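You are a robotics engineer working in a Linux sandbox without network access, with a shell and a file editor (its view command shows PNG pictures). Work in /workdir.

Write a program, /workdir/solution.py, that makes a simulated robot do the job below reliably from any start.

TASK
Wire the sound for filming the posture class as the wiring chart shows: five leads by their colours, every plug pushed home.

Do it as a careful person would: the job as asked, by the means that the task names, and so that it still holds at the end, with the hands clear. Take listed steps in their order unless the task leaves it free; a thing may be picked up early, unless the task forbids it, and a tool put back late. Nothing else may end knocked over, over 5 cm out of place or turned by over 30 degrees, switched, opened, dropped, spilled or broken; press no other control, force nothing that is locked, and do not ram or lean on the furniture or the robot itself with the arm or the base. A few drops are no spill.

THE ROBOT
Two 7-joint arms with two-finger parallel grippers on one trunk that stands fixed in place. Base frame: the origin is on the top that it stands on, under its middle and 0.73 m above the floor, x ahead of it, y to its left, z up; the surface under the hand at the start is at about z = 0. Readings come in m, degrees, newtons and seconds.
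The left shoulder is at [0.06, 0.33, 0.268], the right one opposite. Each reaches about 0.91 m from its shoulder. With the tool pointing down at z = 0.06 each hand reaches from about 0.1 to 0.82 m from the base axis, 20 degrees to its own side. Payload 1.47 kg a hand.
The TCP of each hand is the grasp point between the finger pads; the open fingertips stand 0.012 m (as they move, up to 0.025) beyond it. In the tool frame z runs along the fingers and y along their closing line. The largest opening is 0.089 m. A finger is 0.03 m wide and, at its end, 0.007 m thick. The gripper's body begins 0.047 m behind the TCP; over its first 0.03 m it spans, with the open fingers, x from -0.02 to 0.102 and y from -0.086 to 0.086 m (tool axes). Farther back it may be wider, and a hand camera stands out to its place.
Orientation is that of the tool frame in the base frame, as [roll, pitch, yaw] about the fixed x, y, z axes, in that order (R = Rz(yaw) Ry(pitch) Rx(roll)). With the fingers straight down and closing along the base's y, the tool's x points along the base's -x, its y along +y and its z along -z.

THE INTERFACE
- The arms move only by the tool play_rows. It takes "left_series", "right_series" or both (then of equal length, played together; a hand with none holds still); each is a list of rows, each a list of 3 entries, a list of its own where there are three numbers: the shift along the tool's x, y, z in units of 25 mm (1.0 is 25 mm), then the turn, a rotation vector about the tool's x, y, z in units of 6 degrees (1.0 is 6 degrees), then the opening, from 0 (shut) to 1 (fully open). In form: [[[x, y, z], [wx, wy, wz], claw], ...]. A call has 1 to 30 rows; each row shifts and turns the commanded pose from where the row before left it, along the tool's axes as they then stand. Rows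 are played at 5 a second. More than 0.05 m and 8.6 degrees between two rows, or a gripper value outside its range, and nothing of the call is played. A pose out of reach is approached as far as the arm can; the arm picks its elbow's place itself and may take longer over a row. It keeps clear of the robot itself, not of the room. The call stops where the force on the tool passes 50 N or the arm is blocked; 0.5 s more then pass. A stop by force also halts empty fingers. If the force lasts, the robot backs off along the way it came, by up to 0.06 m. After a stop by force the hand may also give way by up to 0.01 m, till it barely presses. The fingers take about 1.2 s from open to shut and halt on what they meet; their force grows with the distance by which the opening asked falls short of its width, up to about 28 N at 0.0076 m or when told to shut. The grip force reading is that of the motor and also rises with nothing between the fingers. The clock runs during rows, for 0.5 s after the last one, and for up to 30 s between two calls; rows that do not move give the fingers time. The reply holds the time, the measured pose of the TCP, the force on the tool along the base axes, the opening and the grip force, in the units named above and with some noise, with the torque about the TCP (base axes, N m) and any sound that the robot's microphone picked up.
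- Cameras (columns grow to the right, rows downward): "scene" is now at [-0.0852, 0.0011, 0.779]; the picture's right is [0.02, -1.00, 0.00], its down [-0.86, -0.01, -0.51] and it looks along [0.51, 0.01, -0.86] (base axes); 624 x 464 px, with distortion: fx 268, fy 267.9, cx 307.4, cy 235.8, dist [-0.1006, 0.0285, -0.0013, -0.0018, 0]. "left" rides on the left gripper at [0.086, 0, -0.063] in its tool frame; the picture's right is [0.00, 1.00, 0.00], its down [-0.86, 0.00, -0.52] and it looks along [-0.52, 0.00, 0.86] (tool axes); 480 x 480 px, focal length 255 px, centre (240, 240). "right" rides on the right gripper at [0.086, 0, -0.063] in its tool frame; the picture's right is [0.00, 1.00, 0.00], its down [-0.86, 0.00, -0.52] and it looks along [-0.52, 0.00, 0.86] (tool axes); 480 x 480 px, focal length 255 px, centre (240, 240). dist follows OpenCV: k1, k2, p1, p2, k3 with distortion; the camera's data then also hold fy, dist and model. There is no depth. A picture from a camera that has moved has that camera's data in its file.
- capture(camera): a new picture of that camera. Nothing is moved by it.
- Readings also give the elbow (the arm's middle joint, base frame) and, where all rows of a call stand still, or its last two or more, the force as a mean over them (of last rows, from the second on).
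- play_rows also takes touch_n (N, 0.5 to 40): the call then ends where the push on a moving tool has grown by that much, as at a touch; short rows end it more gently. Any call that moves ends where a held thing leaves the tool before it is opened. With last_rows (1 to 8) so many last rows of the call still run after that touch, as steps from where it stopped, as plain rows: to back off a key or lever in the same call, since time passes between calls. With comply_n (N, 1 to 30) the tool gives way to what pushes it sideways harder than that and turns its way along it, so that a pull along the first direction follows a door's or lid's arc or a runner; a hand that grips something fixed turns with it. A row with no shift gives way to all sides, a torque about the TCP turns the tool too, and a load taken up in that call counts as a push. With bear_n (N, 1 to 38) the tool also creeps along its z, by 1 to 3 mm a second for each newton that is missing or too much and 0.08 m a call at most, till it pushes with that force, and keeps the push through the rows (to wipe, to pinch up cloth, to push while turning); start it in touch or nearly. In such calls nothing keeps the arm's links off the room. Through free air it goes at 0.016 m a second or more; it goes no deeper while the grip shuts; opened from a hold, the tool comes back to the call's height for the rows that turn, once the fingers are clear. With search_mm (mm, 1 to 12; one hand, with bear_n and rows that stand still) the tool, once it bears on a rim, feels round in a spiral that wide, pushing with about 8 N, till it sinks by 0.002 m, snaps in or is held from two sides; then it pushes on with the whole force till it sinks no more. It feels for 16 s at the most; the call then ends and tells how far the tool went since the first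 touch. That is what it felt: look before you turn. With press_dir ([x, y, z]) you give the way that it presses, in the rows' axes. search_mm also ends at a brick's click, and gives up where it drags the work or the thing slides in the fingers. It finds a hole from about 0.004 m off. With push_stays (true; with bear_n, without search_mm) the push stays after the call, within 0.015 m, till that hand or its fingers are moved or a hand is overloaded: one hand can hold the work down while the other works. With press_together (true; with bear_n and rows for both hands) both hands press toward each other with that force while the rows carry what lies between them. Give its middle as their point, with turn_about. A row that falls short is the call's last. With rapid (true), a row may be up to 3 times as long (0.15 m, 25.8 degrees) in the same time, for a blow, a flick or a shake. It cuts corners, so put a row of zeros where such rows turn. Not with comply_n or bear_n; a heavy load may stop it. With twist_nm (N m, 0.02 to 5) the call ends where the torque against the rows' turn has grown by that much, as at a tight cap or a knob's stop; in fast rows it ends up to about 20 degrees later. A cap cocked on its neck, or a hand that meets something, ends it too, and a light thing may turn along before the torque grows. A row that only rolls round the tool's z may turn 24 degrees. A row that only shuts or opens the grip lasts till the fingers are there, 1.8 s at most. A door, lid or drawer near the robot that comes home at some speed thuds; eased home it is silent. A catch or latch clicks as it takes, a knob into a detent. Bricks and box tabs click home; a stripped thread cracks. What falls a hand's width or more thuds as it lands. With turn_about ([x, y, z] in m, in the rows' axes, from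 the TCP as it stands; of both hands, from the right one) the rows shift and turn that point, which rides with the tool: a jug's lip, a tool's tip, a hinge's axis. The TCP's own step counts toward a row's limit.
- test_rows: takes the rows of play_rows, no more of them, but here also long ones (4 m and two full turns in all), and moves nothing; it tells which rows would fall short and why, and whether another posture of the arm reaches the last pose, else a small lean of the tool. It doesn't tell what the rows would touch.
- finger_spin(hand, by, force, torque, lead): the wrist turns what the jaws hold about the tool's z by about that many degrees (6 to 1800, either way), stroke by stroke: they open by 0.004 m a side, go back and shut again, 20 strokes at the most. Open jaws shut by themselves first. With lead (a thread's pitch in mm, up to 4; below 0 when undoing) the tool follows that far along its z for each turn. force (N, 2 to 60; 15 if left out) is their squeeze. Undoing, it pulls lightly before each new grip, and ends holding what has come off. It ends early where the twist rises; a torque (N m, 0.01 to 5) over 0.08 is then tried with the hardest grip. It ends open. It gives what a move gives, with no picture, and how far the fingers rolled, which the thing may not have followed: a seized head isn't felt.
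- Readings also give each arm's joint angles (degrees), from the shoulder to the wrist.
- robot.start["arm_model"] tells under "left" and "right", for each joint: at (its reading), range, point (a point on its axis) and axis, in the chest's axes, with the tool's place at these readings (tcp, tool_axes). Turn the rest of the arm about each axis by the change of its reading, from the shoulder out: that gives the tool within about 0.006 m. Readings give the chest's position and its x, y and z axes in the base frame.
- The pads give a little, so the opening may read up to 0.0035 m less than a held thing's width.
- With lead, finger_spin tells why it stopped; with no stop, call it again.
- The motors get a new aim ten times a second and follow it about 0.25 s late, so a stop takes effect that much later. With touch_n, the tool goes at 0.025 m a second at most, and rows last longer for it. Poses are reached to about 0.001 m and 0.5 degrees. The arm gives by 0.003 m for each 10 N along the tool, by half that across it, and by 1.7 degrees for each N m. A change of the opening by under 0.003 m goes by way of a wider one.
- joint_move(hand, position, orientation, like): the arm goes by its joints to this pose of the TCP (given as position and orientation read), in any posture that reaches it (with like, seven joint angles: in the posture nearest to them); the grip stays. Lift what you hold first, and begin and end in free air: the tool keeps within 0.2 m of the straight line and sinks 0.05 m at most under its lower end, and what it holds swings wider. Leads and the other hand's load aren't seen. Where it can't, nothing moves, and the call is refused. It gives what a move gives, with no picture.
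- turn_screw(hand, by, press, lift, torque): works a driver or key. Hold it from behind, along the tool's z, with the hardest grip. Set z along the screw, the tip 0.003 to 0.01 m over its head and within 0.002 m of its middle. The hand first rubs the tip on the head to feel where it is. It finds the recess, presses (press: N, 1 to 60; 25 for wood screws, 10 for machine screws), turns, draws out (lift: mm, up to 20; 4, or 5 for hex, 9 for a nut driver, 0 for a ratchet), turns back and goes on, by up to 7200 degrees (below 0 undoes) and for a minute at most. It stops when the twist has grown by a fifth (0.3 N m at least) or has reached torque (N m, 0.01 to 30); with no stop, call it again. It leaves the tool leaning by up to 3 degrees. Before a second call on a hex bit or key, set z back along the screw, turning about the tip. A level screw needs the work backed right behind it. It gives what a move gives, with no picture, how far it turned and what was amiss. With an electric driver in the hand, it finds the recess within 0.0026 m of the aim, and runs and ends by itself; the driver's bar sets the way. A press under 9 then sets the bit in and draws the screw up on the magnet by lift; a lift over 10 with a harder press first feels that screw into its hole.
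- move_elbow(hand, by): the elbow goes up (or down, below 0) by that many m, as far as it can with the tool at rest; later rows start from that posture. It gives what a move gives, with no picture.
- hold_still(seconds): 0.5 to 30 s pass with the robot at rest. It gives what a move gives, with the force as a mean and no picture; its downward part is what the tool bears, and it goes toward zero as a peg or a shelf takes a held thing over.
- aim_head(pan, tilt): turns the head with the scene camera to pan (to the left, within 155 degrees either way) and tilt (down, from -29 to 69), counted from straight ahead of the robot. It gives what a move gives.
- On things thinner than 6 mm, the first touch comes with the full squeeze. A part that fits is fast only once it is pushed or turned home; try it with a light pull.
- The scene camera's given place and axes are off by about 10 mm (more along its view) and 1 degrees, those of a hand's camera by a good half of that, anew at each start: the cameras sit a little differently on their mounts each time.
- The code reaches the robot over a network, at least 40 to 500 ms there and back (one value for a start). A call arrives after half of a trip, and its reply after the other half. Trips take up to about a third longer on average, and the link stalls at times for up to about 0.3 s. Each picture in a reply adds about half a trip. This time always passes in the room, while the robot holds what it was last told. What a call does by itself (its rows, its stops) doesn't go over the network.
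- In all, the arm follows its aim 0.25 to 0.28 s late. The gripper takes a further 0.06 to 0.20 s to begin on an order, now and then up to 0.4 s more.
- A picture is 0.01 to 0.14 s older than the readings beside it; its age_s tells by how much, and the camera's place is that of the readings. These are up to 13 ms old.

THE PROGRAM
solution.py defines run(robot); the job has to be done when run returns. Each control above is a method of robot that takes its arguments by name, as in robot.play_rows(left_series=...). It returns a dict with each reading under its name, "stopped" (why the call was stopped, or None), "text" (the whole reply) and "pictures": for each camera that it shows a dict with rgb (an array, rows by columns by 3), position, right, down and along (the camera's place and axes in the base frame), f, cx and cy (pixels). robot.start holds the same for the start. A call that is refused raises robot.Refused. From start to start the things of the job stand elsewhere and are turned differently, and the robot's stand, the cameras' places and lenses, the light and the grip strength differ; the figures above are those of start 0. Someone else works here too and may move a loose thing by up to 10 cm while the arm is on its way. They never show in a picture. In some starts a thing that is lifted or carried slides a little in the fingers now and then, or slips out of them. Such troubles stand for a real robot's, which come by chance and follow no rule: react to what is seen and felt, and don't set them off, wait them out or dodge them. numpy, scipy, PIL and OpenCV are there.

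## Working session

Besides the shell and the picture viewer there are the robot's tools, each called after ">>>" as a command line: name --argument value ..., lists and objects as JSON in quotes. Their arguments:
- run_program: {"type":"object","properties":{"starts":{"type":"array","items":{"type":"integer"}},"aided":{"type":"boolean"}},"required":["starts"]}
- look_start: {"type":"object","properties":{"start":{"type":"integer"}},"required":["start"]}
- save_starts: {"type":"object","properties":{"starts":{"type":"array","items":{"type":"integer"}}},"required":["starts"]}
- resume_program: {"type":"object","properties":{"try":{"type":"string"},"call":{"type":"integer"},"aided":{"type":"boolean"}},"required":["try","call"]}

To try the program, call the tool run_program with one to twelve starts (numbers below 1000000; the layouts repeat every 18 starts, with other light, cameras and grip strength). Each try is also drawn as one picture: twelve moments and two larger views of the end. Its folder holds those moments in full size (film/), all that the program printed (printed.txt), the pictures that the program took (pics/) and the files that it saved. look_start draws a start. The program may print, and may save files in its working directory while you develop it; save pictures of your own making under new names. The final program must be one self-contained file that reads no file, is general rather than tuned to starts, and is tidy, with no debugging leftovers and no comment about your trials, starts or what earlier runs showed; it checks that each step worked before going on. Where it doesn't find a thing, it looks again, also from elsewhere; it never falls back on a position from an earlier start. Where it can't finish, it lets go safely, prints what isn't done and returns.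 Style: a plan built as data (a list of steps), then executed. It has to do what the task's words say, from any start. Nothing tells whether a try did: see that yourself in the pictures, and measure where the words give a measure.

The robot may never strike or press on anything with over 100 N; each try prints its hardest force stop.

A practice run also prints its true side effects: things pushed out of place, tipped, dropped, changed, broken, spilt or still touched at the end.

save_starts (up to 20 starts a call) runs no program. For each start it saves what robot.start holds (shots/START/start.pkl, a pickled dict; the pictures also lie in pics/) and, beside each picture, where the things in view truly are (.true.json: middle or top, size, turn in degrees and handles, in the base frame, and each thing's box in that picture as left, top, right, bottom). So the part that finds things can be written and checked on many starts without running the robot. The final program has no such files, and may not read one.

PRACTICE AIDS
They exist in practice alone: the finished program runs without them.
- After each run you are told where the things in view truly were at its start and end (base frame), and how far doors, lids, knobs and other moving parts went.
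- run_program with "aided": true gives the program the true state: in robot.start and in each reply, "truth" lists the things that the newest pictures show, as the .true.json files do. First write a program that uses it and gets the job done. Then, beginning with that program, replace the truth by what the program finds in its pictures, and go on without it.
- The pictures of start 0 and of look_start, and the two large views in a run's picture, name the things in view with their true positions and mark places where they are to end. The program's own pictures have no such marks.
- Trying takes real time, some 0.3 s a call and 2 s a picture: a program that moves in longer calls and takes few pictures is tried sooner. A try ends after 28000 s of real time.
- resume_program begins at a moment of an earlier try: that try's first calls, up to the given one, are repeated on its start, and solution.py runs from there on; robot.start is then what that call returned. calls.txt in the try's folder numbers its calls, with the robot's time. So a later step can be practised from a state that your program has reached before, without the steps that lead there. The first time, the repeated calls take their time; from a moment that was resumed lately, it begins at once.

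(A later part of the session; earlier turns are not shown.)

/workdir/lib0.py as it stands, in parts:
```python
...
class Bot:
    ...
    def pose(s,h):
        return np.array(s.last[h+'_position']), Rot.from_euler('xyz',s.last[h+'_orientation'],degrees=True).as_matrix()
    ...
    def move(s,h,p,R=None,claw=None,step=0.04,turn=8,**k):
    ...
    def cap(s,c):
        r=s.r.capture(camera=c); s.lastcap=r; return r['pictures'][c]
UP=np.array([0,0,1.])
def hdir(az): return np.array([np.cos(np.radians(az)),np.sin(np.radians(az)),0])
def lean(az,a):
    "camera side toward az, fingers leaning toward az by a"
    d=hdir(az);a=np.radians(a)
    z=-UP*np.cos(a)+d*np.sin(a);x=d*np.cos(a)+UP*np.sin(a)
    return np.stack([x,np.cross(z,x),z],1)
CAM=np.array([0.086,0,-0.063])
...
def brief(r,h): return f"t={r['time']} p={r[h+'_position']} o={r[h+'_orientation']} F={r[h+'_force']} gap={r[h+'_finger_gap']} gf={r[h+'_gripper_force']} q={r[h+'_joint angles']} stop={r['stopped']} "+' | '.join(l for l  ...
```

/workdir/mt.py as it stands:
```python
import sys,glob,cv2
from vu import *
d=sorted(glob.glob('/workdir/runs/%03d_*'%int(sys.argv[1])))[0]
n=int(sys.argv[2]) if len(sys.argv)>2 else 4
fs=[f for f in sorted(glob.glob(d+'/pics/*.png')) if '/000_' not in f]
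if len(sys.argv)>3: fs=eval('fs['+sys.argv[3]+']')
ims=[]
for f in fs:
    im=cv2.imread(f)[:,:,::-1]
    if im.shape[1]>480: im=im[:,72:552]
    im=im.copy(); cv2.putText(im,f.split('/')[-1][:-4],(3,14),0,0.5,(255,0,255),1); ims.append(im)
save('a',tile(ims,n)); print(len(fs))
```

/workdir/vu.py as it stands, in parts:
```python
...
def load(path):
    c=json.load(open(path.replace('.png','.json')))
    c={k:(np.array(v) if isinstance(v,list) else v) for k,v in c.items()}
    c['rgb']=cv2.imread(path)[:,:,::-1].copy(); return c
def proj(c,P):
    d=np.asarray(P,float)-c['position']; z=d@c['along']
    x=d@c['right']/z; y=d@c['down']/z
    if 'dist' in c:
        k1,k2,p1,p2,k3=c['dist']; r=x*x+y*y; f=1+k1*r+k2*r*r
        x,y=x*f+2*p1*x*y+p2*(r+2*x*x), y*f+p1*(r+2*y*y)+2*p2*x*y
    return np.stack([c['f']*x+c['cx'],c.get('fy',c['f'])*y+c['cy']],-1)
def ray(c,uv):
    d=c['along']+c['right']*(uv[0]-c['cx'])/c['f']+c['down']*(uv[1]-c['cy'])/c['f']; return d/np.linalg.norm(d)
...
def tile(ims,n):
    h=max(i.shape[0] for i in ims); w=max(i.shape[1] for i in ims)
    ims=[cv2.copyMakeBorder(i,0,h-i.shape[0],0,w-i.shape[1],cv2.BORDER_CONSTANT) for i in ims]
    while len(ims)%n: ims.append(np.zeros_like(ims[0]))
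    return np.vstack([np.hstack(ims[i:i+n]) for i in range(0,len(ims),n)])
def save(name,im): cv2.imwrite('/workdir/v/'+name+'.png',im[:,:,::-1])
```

View /workdir/runs/004_start0/film.png

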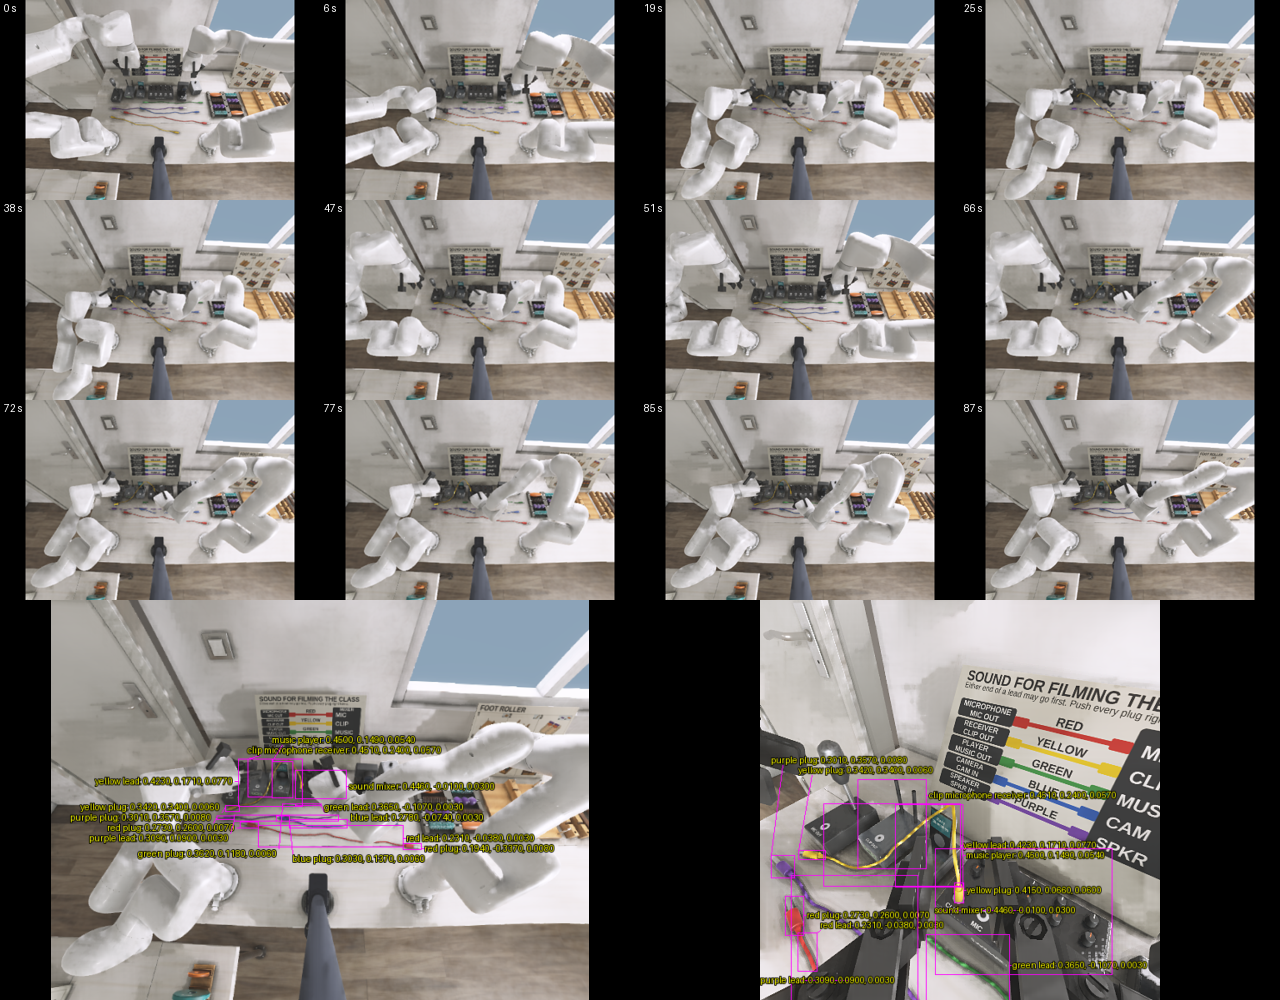

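```bash
cd /workdir
cat > kin.py <<'EOF'
import numpy as np
def unit(v): return v/np.linalg.norm(v,axis=-1,keepdims=True)
def axis_rot(axis,ang):
    axis=np.asarray(axis,float); ang=np.asarray(ang,float)[...,None,None]
    K=np.cross(np.eye(3),axis[...,None,:])
    return np.eye(3)+np.sin(ang)*K+(1-np.cos(ang))*(K@K)
def apply(R,v): return (R@np.asarray(v)[...,None])[...,0]
def dot(a,b): return np.sum(a*b,-1)
def angle_about(k,a,b):
    return np.arctan2(dot(k,np.cross(a,b)),dot(a,b)-dot(a,k)*dot(b,k))
def angles_for_dot(k,a,b,d):
    "both angles t with b.(Rot(k,t) a) = d"
    c=dot(a,k)*dot(b,k); A=dot(a,b)-c; B=dot(b,np.cross(k,a))
    with np.errstate(invalid='ignore',divide='ignore'): w=np.arccos((d-c)/np.hypot(A,B))
    m=np.arctan2(B,A); return np.stack([m+w,m-w])
class Kin:
    def __init__(s,start,h):
        m=start['arm_model'][h]; o=np.array([0,0,start['chest position'][2]])
        s.at=np.array(m['at']); s.lo,s.hi=np.array(m['range']).T
        s.pt=np.array(m['point'])+o; s.ax=unit(np.array(m['axis'])); s.tcp=np.array(m['tcp'])+o; s.R0=np.array(m['tool_axes']).T
    def frames(s,q):
        t=np.radians(q-s.at); R=np.broadcast_to(np.eye(3),t.shape[:-1]+(3,3)); p=np.zeros(t.shape[:-1]+(3,)); out=[]
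        for j in range(7):
            Rj=axis_rot(s.ax[j],t[...,j]); p=p+apply(R,s.pt[j]-apply(Rj,s.pt[j])); R=R@Rj; out.append((R,p))
        return out
    def fk(s,q):
        R,p=s.frames(q)[6]; return p+apply(R,s.tcp),R@s.R0
    def ik(s,p,R,step=5):
        a=s.ax; S,E,W=s.pt[0],s.pt[3],s.pt[4]
        t7=np.radians(np.arange(s.lo[6],s.hi[6]+.1,step)-s.at[6])
        G7=R@s.R0.T; G=G7@axis_rot(a[6],-t7)
        w=p+G7@(s.pt[6]-s.tcp)+apply(G,W-s.pt[6])-S
        t4=angles_for_dot(a[3],W-E,S-E,(dot(W-E,W-E)+dot(S-E,S-E)-dot(w,w))/2)
        R4=axis_rot(a[3],t4); v=unit(apply(R4,W-E)+E-S); u=unit(w)
        A=axis_rot(unit(v+u),np.pi)
        sw=angles_for_dot(u,apply(A@R4,a[4]),apply(G,a[5]),0.)
        R3=axis_rot(u,sw)@A
        rest=np.swapaxes(R3@R4,-1,-2)@G
        t5=angle_about(a[4],a[5],apply(rest,a[5])); t6=-angle_about(a[5],a[4],apply(np.swapaxes(rest,-1,-2),a[4]))
        d=apply(R3,a[2]); t2=angles_for_dot(a[1],a[2],a[0],dot(d,a[0]))
        R2=axis_rot(a[1],t2); t1=angle_about(a[0],apply(R2,a[2]),d)
        t3=angle_about(a[2],a[1],apply(np.swapaxes(axis_rot(a[0],t1)@R2,-1,-2)@R3,a[1]))
        q=np.degrees(np.stack(np.broadcast_arrays(t1,t2,t3,t4,t5,t6,t7),-1)).reshape(-1,7)+s.at
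        mid=(s.lo+s.hi)/2; q=(q-mid+180)%360-180+mid
        return q[np.all((q>=s.lo)&(q<=s.hi),1)]
if __name__=='__main__':
    import pickle,time
    from lib0 import *
    st=pickle.load(open('shots/0/start.pkl','rb'))
    for h in('left','right'):
        k=Kin(st,h); p,R=np.array([0.3,0.1,0.1]),lean(30,40)
        t=time.time(); q=k.ik(p,R); print(len(q),time.time()-t); P,RR=k.fk(q); print(abs(P-p).max(),abs(RR-R).max())
    k=Kin(st,'right'); print(k.fk(np.array([172.0, -45.5, -124.8, 150.5, -171.7, 83.9, 143.9]))[0],[0.396, 0.0534, 0.0692])
    print(k.fk(np.array([62.4, -0.2, 5.0, 154.5, 6.5, 39.8, 11.6]))[0],[0.1593, -0.0635, 0.0287])
    for h in('left','right'):
        k=Kin(st,h); F=k.frames(np.array([0,0,0,180.,0,0,0]))
        for j in range(7): print(h,j+1,(apply(F[j][0],k.pt[j])+F[j][1]).round(3),apply(F[j][0],k.ax[j]).round(2))
        print(k.fk(np.array([0,0,0,180.,0,0,0]))[1].round(2).T)
EOF
python3 kin.py
```

```text
102 0.0020194053649902344
3.8472635315311976e-05 1.3234293945694244e-05
156 0.0013267993927001953
6.6946018877162e-05 1.4920620212632851e-05
[0.39644803 0.05331489 0.06878652] [0.396, 0.0534, 0.0692]
[ 0.15877404 -0.06361636  0.02845277] [0.1593, -0.0635, 0.0287]
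left 1 [0.06  0.33  0.268] [ 0.  0. -1.]
left 2 [0.06  0.33  0.268] [0. 1. 0.]
left 3 [0.06  0.33  0.561] [ 0.  0. -1.]
left 4 [0.113 0.33  0.561] [0. 1. 0.]
left 5 [0.19  0.33  0.218] [-0.  0.  1.]
left 6 [0.19  0.33  0.218] [ 0.  1. -0.]
left 7 [0.266 0.33  0.121] [-0.  0.  1.]
[[ 1. -0.  0.]
 [-0. -1.  0.]
 [ 0. -0. -1.]]
right 1 [ 0.06  -0.33   0.268] [0. 0. 1.]
right 2 [ 0.06  -0.33   0.268] [-0.  1.  0.]
right 3 [ 0.06  -0.33   0.561] [-0. -0.  1.]
right 4 [ 0.113 -0.33   0.561] [-0.  1. -0.]
right 5 [ 0.19  -0.33   0.218] [ 0. -0. -1.]
right 6 [ 0.19  -0.33   0.218] [ 0.  1. -0.]
right 7 [ 0.266 -0.33   0.121] [ 0. -0. -1.]
[[ 1. -0.  0.]
 [-0. -1.  0.]
 [ 0. -0. -1.]]
```

```bash
cd /workdir && cat > solution.py <<'EOF'
import sys; sys.path.insert(0,'/workdir')
from lib0 import *
from kin import *
def run(robot):
    b=Bot(robot); K={h:Kin(robot.start,h) for h in('left','right')}
    def jm(h,p,R,like=None):
        q0=np.array(b.last[h+'_joint angles']); Q=K[h].ik(np.array(p),R)
        q=Q[np.argmin(np.linalg.norm(Q-(q0 if like is None else like),axis=1))]
        try:
            b.last=robot.joint_move(hand=h,position=list(p),orientation=list(Rot.from_matrix(R).as_euler('xyz',degrees=True)),like=list(q))
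            print('want',q.round(0),np.round(p,4),'\n  ',brief(b.last,h)[:330])
        except robot.Refused as e: print('refused',q.round(0),e)
    for pan,tilt in[(70,30),(-70,30),(150,35),(-150,35),(0,25)]:
        b.last=robot.aim_head(pan=pan,tilt=tilt); b.cap('scene')
    jm('right',[0.3,-0.5,0.3],lean(0,0))
    b.move('right',[0.3,-0.5,0.28]); print(brief(b.last,'right')[:200])
    jm('left',[0.3,0.2,0.25],lean(-150,70),np.array([0,0,0,120,0,100,0])); b.cap('left')
    jm('left',[0.25,0.1,0.12],lean(-130,70)); b.cap('left')
    jm('left',[0.3,0.3,0.25],lean(-90,30))
    jm('right',[0.3,-0.15,0.15],lean(70,85),np.array([0,0,0,120,0,0,0])); b.cap('right')
    for i in range(3):
        b.move('right',b.pose('right')[0]-UP*0.01); print(brief(b.last,'right')[:200])
    r=robot.test_rows(right_series=[[[0,0,1],[0,0,0],1],[[0,0,-12],[0,0,0],1]]); print({k:v for k,v in r.items() if not k.startswith(('left','right','chest'))})
    r=robot.test_rows(right_series=[[[0,0,1],[0,0,0],1]]); print(r['text'][-300:])
    jm('right',[0.3,-0.5,0.3],lean(0,0),np.array([0,0,0,120,0,100,0]))
    jm('left',[0.3,0.05,0.15],lean(-70,85),np.array([0,0,0,120,0,0,0])); b.cap('left')
EOF
```

```text
(no output)
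```

>>> run_program --starts '[13]'

```text
start 13: the program ran to its end; ended at 29 s after 27 calls; force stops 0; side effects: none; picture: runs/005_start13/film.png
truly, at the start (base frame, m): red lead middle [0.285, -0.061, 0.004]; red plug middle [0.289, 0.24, 0.007], turned 179.0 degrees; red plug middle [0.29, -0.361, 0.007], turned 2.0 degrees; yellow lead middle [0.199, -0.069, 0.003]; yellow plug middle [0.229, 0.168, 0.006], turned 166.0 degrees; yellow plug middle [0.17, -0.306, 0.006], turned -4.0 degrees; green lead middle [0.361, -0.121, 0.003]; green plug middle [0.372, 0.103, 0.006], turned 0.0 degrees; green plug middle [0.348, -0.344, 0.006], turned 173.0 degrees; blue lead middle [0.225, -0.133, 0.004]; blue plug middle [0.184, 0.076, 0.006], turned -156.0 degrees; blue plug middle [0.236, -0.345, 0.006], turned 2.0 degrees; purple lead middle [0.285, -0.159, 0.003]; purple plug middle [0.31, 0.106, 0.007], turned 1.0 degrees; purple plug middle [0.248, -0.423, 0.007], turned 174.0 degrees; video camera middle [0.435, -0.268, 0.058], turned -92.0 degrees
truly, at the end (base frame, m): red lead middle [0.285, -0.061, 0.004]; red plug middle [0.289, 0.24, 0.007], turned 179.0 degrees; red plug middle [0.29, -0.361, 0.007], turned 2.0 degrees; yellow lead middle [0.199, -0.069, 0.003]; yellow plug middle [0.229, 0.168, 0.006], turned 166.0 degrees; yellow plug middle [0.17, -0.306, 0.006], turned -4.0 degrees; green lead middle [0.361, -0.121, 0.003]; green plug middle [0.372, 0.103, 0.006], turned 0.0 degrees; green plug middle [0.348, -0.344, 0.006], turned 173.0 degrees; blue lead middle [0.225, -0.133, 0.004]; blue plug middle [0.184, 0.076, 0.006], turned -156.0 degrees; blue plug middle [0.236, -0.345, 0.006], turned 2.0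 degrees; purple lead middle [0.285, -0.159, 0.003]; purple plug middle [0.31, 0.106, 0.007], turned 1.0 degrees; purple plug middle [0.248, -0.423, 0.007], turned 174.0 degrees; desk microphone middle [0.465, 0.25, 0.093], turned -101.0 degrees
want [  4. -43. -28. 137. -19.  83. -15.] [ 0.3 -0.5  0.3] 
   t=19.4 p=[0.3003, -0.5, 0.2997] o=[-179.9, -0.2, -0.1] F=[0.6, 0.1, 0.1] gap=0.0889 gf=0.0 q=[3.7, -43.1, -27.9, 136.7, -18.6, 83.0, -15.1] stop=None 
t=20.2 p=[0.2995, -0.4998, 0.2796] o=[-179.9, -0.1, 0.0] F=[-0.7, 0.5, 0.4] gap=0.0889 gf=0.0 q=[3.2, -43.2, -28.8, 139.9, -19.4, 80.1, -15.1] stop=None right joints allow a turn about the tool's z of
want [   3.    7.   -3.  121.   31.  115. -155.] [0.3  0.2  0.25] 
   t=21.7 p=[0.2999, 0.1997, 0.25] o=[-179.5, -69.8, -150.5] F=[-0.6, -0.3, 0.9] gap=0.0889 gf=0.1 q=[1.9, 7.0, -2.2, 121.6, 31.0, 115.1, -155.0] stop=None 
want [  28.    9.  -18.  147.   56.   85. -160.] [0.25 0.1  0.12] 
   t=23.1 p=[0.2499, 0.1003, 0.1202] o=[179.5, -70.1, -129.6] F=[-0.6, 0.5, -0.5] gap=0.0889 gf=0.1 q=[27.3, 8.9, -17.4, 146.8, 56.2, 85.6, -159.9] stop=None 
want [  -8.  -45.  -10.  153.   22.   80. -110.] [0.3  0.3  0.25] 
   t=25.0 p=[0.3, 0.2999, 0.2501] o=[-179.7, -29.9, -89.8] F=[-0.9, -0.7, -0.4] gap=0.0889 gf=0.1 q=[-6.9, -45.6, -10.5, 153.4, 21.9, 79.7, -109.0] stop=None 
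refused [ -67.   55.   27.  167. -101.  -51.  -30.] it found no way there; nothing moved
t=25.9 p=[0.2988, -0.5005, 0.2696] o=[-179.9, -0.2, 0.0] F=[0.0, 0.5, -0.4] gap=0.0889 gf=0.0 q=[2.9, -43.4, -29.3, 141.6, -19.9, 78.5, -15.2] stop=None right joints allow a turn about the tool's z of
t=26.6 p=[0.2994, -0.5006, 0.2601] o=[-179.9, -0.2, 0.0] F=[-0.6, -0.3, -0.4] gap=0.0889 gf=0.0 q=[3.7, -43.5, -30.4, 143.0, -20.7, 77.1, -14.6] stop=None right joints allow a turn about the tool's z 
t=27.4 p=[0.2986, -0.5009, 0.2506] o=[-179.9, -0.2, 0.0] F=[0.3, 0.6, -0.6] gap=0.0889 gf=0.0 q=[3.3, -43.5, -30.8, 144.4, -21.2, 75.6, -14.6] stop=None right joints allow a turn about the tool's z of
{'stopped': None, 'text': 'every row is in reach', 'every row is in reach': '', 'pictures': {}}
every row is in reach
want [-14. -38. -15. 137. -10.  80. -25.] [ 0.3 -0.5  0.3] 
   t=28.6 p=[0.3001, -0.4996, 0.2998] o=[179.9, 0.1, 0.0] F=[-0.2, -0.3, 0.1] gap=0.0889 gf=0.0 q=[-14.4, -38.3, -15.3, 137.2, -9.7, 80.3, -24.9] stop=None 
refused [ -1.  48.  18. 168. -55. -93. -35.] it found no way there; nothing moved
```

```bash
cd /workdir && python3 mt.py 5 3; cat runs/005*/printed.txt | cut -c1-700 | head -24
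```

```text
9
want [  4. -43. -28. 137. -19.  83. -15.] [ 0.3 -0.5  0.3] 
   t=19.4 p=[0.3003, -0.5, 0.2997] o=[-179.9, -0.2, -0.1] F=[0.6, 0.1, 0.1] gap=0.0889 gf=0.0 q=[3.7, -43.1, -27.9, 136.7, -18.6, 83.0, -15.1] stop=None 
t=20.2 p=[0.2995, -0.4998, 0.2796] o=[-179.9, -0.1, 0.0] F=[-0.7, 0.5, 0.4] gap=0.0889 gf=0.0 q=[3.2, -43.2, -28.8, 139.9, -19.4, 80.1, -15.1] stop=None right joints allow a turn about the tool's z of
want [   3.    7.   -3.  121.   31.  115. -155.] [0.3  0.2  0.25] 
   t=21.7 p=[0.2999, 0.1997, 0.25] o=[-179.5, -69.8, -150.5] F=[-0.6, -0.3, 0.9] gap=0.0889 gf=0.1 q=[1.9, 7.0, -2.2, 121.6, 31.0, 115.1, -155.0] stop=None 
want [  28.    9.  -18.  147.   56.   85. -160.] [0.25 0.1  0.12] 
   t=23.1 p=[0.2499, 0.1003, 0.1202] o=[179.5, -70.1, -129.6] F=[-0.6, 0.5, -0.5] gap=0.0889 gf=0.1 q=[27.3, 8.9, -17.4, 146.8, 56.2, 85.6, -159.9] stop=None 
want [  -8.  -45.  -10.  153.   22.   80. -110.] [0.3  0.3  0.25] 
   t=25.0 p=[0.3, 0.2999, 0.2501] o=[-179.7, -29.9, -89.8] F=[-0.9, -0.7, -0.4] gap=0.0889 gf=0.1 q=[-6.9, -45.6, -10.5, 153.4, 21.9, 79.7, -109.0] stop=None 
refused [ -67.   55.   27.  167. -101.  -51.  -30.] it found no way there; nothing moved
t=25.9 p=[0.2988, -0.5005, 0.2696] o=[-179.9, -0.2, 0.0] F=[0.0, 0.5, -0.4] gap=0.0889 gf=0.0 q=[2.9, -43.4, -29.3, 141.6, -19.9, 78.5, -15.2] stop=None right joints allow a turn about the tool's z of
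t=26.6 p=[0.2994, -0.5006, 0.2601] o=[-179.9, -0.2, 0.0] F=[-0.6, -0.3, -0.4] gap=0.0889 gf=0.0 q=[3.7, -43.5, -30.4, 143.0, -20.7, 77.1, -14.6] stop=None right joints allow a turn about the tool's z 
t=27.4 p=[0.2986, -0.5009, 0.2506] o=[-179.9, -0.2, 0.0] F=[0.3, 0.6, -0.6] gap=0.0889 gf=0.0 q=[3.3, -43.5, -30.8, 144.4, -21.2, 75.6, -14.6] stop=None right joints allow a turn about the tool's z of
{'stopped': None, 'text': 'every row is in reach', 'every row is in reach': '', 'pictures': {}}
every row is in reach
want [-14. -38. -15. 137. -10.  80. -25.] [ 0.3 -0.5  0.3] 
   t=28.6 p=[0.3001, -0.4996, 0.2998] o=[179.9, 0.1, 0.0] F=[-0.2, -0.3, 0.1] gap=0.0889 gf=0.0 q=[-14.4, -38.3, -15.3, 137.2, -9.7, 80.3, -24.9] stop=None 
refused [ -1.  48.  18. 168. -55. -93. -35.] it found no way there; nothing moved
```

View /workdir/v/a.png

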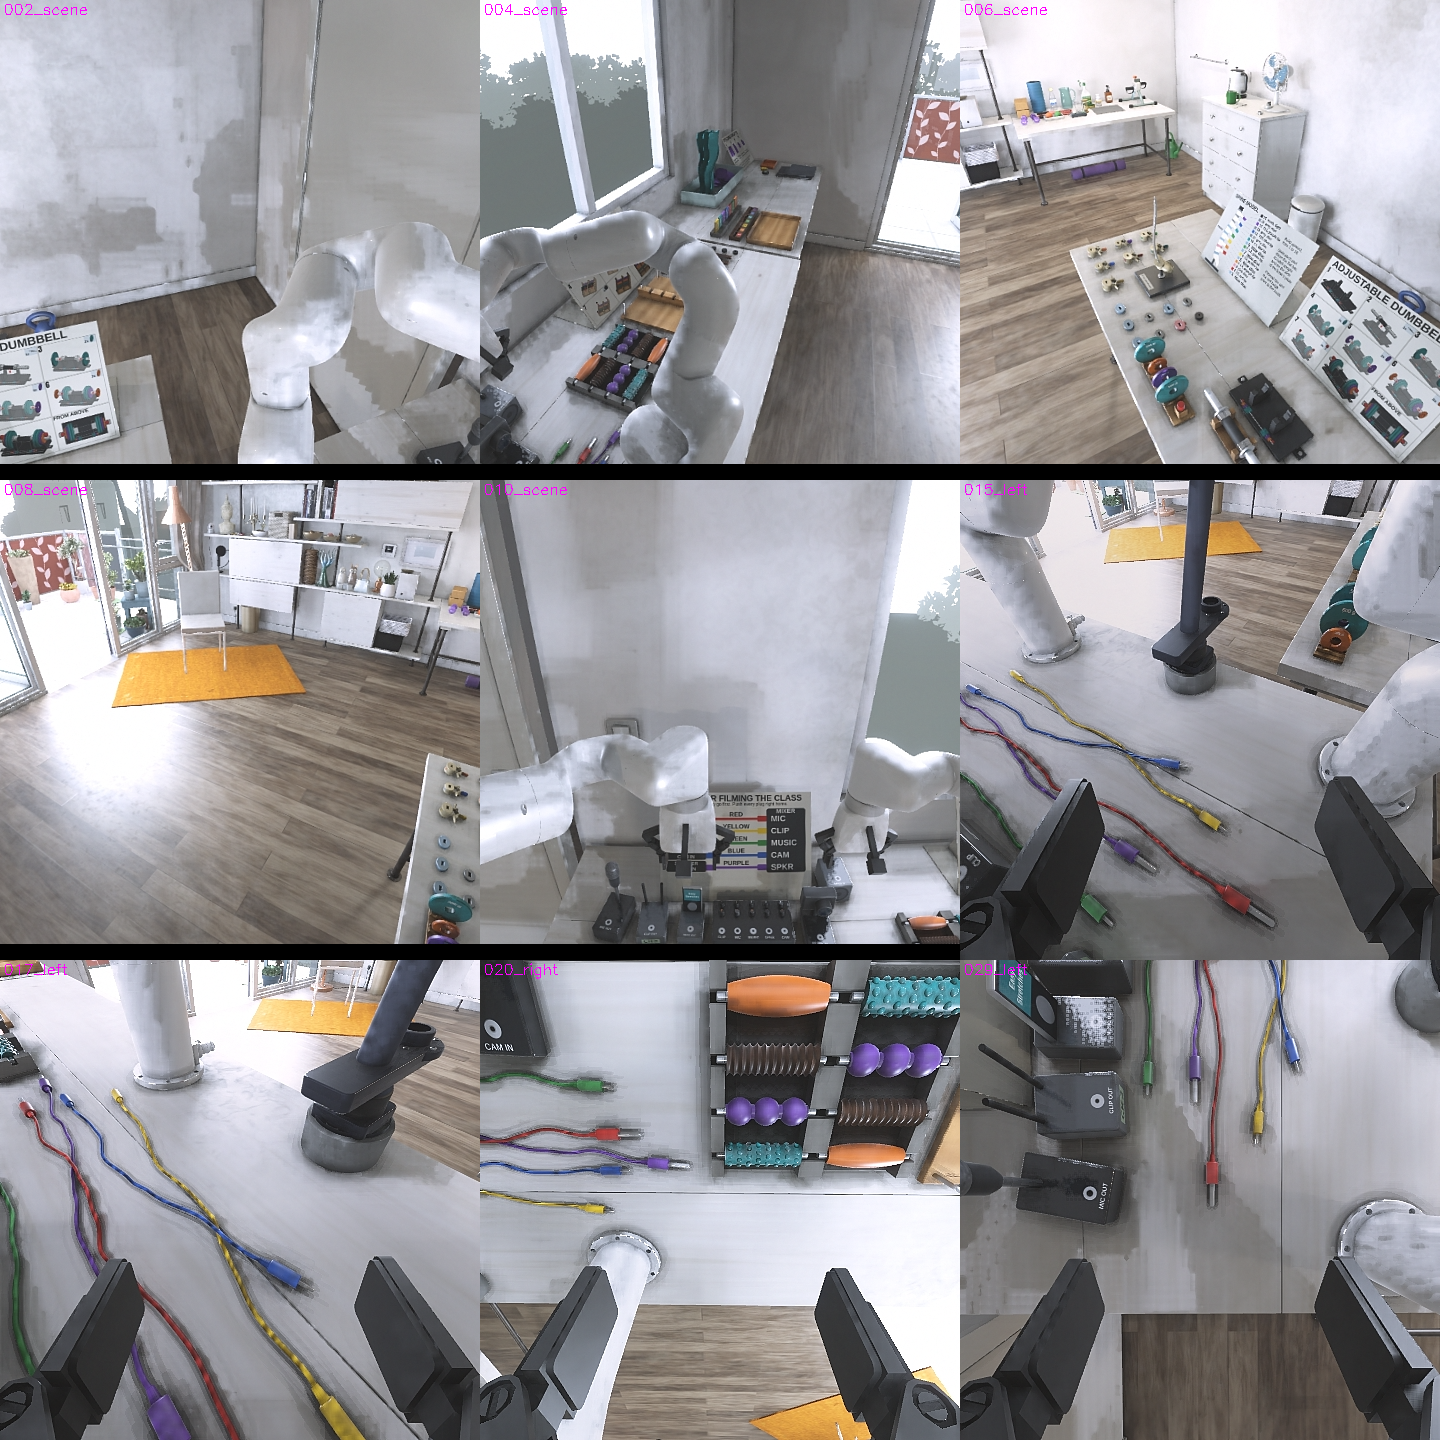

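```bash
cd /workdir && cat > t2.py <<'EOF'
from vu import *
c=load('runs/003_start1/pics/055_right.png'); 
def plane(c,o,ex,ez,w=0.13,z0=-0.2,z1=0.035,res=0.0005):
    Z,X=np.meshgrid(np.arange(z0,z1,res),np.arange(-w,w,res),indexing='ij')
    uv=proj(c,o+X[...,None]*ex+Z[...,None]*ez).astype(np.float32)
    im=cv2.remap(c['rgb'],uv[...,0]-.5,uv[...,1]-.5,cv2.INTER_CUBIC)
    for k in range(0,im.shape[0],40): im[k,::4]=(255,0,0)
    for k in range(20,im.shape[1],40): im[::4,k]=(255,0,0)
    im[:,260]=(0,0,255); im[400]=(0,0,255)
    return im
a=plane(c,np.array([0.3,0.15,0.04]),np.array([-1,0,0.]),np.array([0,0,-1.]))
b=plane(load('runs/003_start1/pics/058_right.png'),np.array([0.3,0.15,0.06]),np.array([1,0,0.]),np.array([0,0,-1.]))
save('a',tile([a,b],2))
# trunk
def tri(obs):
    A=np.zeros((3,3));B=np.zeros(3)
    for c,uv in obs:
        d=ray(c,uv);M=np.eye(3)-np.outer(d,d);A+=M;B+=M@c['position']
    return np.linalg.solve(A,B).round(3)
c1=load('runs/005_start13/pics/015_left.png');c2=load('runs/005_start13/pics/017_left.png')
def ony(c,uv,y=0):
    d=ray(c,uv);return (c['position']+d*(y-c['position'][1])/d[1]).round(3)
print('plate front',ony(c2,(315,120)),ony(c1,(200,170)),'pole',ony(c2,(385,80)),ony(c2,(410,5)),ony(c1,(235,10)),'base',ony(c2,(340,195)))
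EOF
python3 t2.py
```

```text
plate front [0.084 0.    0.12 ] [0.077 0.    0.121] pole [-0.02   0.     0.128] [-0.011  0.     0.183] [-0.032  0.     0.287] base [-0.023  0.    -0.021]
```

View /workdir/v/a.png

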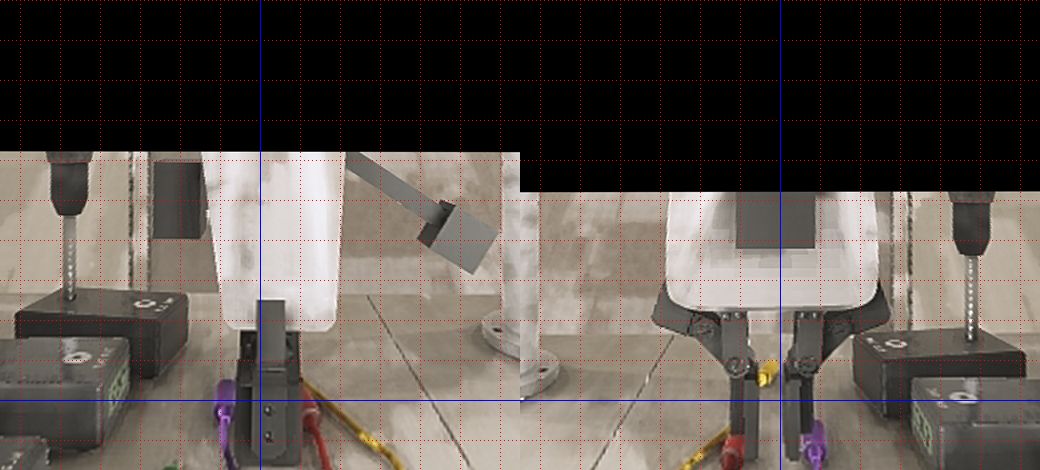

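```bash
cd /workdir && cat > t3.py <<'EOF'
import pickle
from lib0 import *
from kin import *
st=pickle.load(open('shots/0/start.pkl','rb'))
K={h:Kin(st,h) for h in('left','right')}
def spheres(k,q):
    F=k.frames(q); P=[F[j][1]+apply(F[j][0],k.pt[j]) for j in range(7)]
    p,R=k.fk(q); S=P[0]; a5=apply(F[4][0],k.ax[4]); a5=a5*np.sign(dot(a5,P[3]-P[4]))[...,None]
    up=[S+(P[2]-S)*f for f in(.35,.7,1)]+[P[3]]
    fore=[P[4]+a5*d for d in(.3,.22,.15,.075,0)]
    hand=[p+apply(R,v) for v in[(0,0,-.245),(0,0,-.18),(0,0,-.125),(0,0,-.075),(.094,0,-.08),(-.04,0,-.105),(0,0,-.03)]]
    return np.stack(up+fore+hand,-2),np.array([.06,.06,.06,.07,.06,.055,.05,.045,.05,.05,.045,.05,.05,.022,.025,.03])
def comfort(k,q):
    C,r=spheres(k,q)
    def col(x,y,top,rad,sel): 
        c=C[:,sel]; return (np.sqrt((c[...,0]-x)**2+(c[...,1]-y)**2+np.maximum(c[...,2]-top,0)**2)-r[sel]-rad).min(1)
    S=k.pt[0]
    own=col(S[0],S[1],.268,.065,slice(6,None)); oth=col(S[0],-S[1],.3,.08,slice(0,None)); tr=np.minimum(col(-.02,0,.9,.03,slice(0,None)),col(.05,0,.1,.04,slice(0,None)))
    tab=(C[:,:11,2]-r[:11]).min(1)
    lim=np.minimum(q-k.lo,k.hi-q).min(1)
    ok=q[:,5]>0
    return np.where(ok,np.minimum.reduce([own*400,oth*400,tr*400,tab*400,lim]),-99)
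def best(h,p,R):
    q=K[h].ik(p,R)
    if not len(q): return -99,None
    c=comfort(K[h],q); i=c.argmax(); return c[i],q[i]
if __name__=='__main__':
  azs=range(-90,91,15)
  print(' '*28,*['%3d'%a for a in azs])
  for name,a in[('opt2',75),('opt1',-40)]:
    for y in(0.38,0.3,0.22,0.14,0.06,-0.02,-0.1,-0.18,-0.28,-0.38):
        row=[]
        for az in azs:
            R=lean(az,a) if a>0 else lean(az+180,a)
            p=np.array([0.41,y,0.06])-R[:,2]*0.02
            row.append(best('left',p,R)[0])
        print(name,'left arm socket y=%5.2f'%y,*['%3d'%v if v>0 else '  .' for v in row])
  print('pick, tip azimuth across')
  azs=range(-180,180,30); print(' '*23,*['%4d'%a for a in azs])
  for a in(-15,50):
    for x,y in[(.33,.38),(.22,.38),(.33,.25),(.22,.25),(.12,.2),(.3,.1),(.15,.1),(0,.1),(.25,-.1),(.25,-.3),(.15,-.25)]:
        row=[]
        for az in azs:
            R=lean(az+180,a) if a<0 else lean(az,a)
            row.append(best('left',np.array([x,y,0.028])-hdir(az)*0.01,R)[0])
        print('lean',a,'%5.2f %5.2f   '%(x,y),*['%4d'%v if v>0 else '   .' for v in row])
EOF
python3 t3.py
```

```text
                             -90 -75 -60 -45 -30 -15   0  15  30  45  60  75  90
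opt2 left arm socket y= 0.38  26  26  26  23  14  16   .   .  11  13  22  22  26
opt2 left arm socket y= 0.30  26  26  25  15  18   .   .   9  11  21  17  25  26
opt2 left arm socket y= 0.22  26  26  20  26   5   .  11  12  21  20  20  25  26
opt2 left arm socket y= 0.14  26  25  26  21  11  16  14  19  20  19  22  25  26
opt2 left arm socket y= 0.06  26  22  26  21  18  18  13  10  26  20  25  26  26
opt2 left arm socket y=-0.02  26  26  26  11  15  14   7  21  26  25  26  26   .
opt2 left arm socket y=-0.10  25  26  15   9  21  12  22  25  13  17  22   .   .
opt2 left arm socket y=-0.18  26  26   5  10  24  26  18   1   0   .   .   .   .
opt2 left arm socket y=-0.28  26  21   .  19  26  10   .   .   .   .   .   .   .
opt2 left arm socket y=-0.38  26  18   3  26   8   .   .   .   .   .   .   .   .
opt1 left arm socket y= 0.38  48  39  30  22  16  24  19  19  24  17  21  29  39
opt1 left arm socket y= 0.30  40  31  22  16  24  19  19  22  17  20  28  38  46
opt1 left arm socket y= 0.22  35  26  19  26  23  21  24  22  22  29  38  47  56
opt1 left arm socket y= 0.14  34  26  29  29  26  28  31  25  33  41  51  59  66
opt1 left arm socket y= 0.06  37  33  38  34  34  38  33  37  45  55  64  67  67
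opt1 left arm socket y=-0.02  44  44  45  42  45  43  44  51  60  67  67  67  67
opt1 left arm socket y=-0.10  54  55  53  53  55  52  55  53  47  49  58  61  50
opt1 left arm socket y=-0.18  65  66  64  67  64  55  41  33  33  40  41   .   .
opt1 left arm socket y=-0.28  67  64  60  62  45  31  22  22   .   .   .   .   .
opt1 left arm socket y=-0.38  57  40  45  44  30  22   .   .   .   .   .   .   .
pick, tip azimuth across
                        -180 -150 -120  -90  -60  -30    0   30   60   90  120  150
lean -15  0.33  0.38      34   32   29   24   16   10    7    8   11   18   26   31
lean -15  0.22  0.38      13   14   11    5    .    .    .    .    .    .    4   11
lean -15  0.33  0.25      35   31   25   19   12    9    9   13   19   26   32   35
lean -15  0.22  0.25      15   11    4    .    .    .    .    .    2   10   14   16
lean -15  0.12  0.20       3    .    .    .    .    .    .    .    5    8    9    8
lean -15  0.30  0.10      41   35   29   21   19   18   22   28   35   41   44   44
lean -15  0.15  0.10      20   14    6    2    1    5   11    .    .   12   18   24
lean -15  0.00  0.10       4    3    .    .    3   11    8    .    .    .    .    .
lean -15  0.25 -0.10      62   55   46   40   30   16   26   34   31   46   60   62
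lean -15  0.25 -0.30      34   34   32   25   19    5    .    .   10    .    .   34
lean -15  0.15 -0.25       5    5    5    4    .    .    .    .    .    .    .    1
lean 50  0.33  0.38      39   39   39   36   21    7    .    .   10   23   38   39
lean 50  0.22  0.38      36   36   35   25   14    .    .    .    .   11   25   33
lean 50  0.33  0.25      39   39   39   23    9    .    .    9   23   30   30   35
lean 50  0.22  0.25      39   32   21    8    .    .    .    3   18   26   35   39
lean 50  0.12  0.20      24   15    1    .    .    .    6   10    .    5   26   26
lean 50  0.30  0.10      39   39   32   18   14   13   19   10   20   21   30   39
lean 50  0.15  0.10      38   23    8    .    .    1    4    .    .    4   20   32
lean 50  0.00  0.10       4    3    .    .    3   19   12    .    .    .    .    .
lean 50  0.25 -0.10      39   39   39   35   20    0   14    1    .   15   27   39
lean 50  0.25 -0.30       .   39   38   33   19    .    .    .    .    .    .    .
lean 50  0.15 -0.25      10   11   11   10    7    .    .    .    .    .    .    .
```

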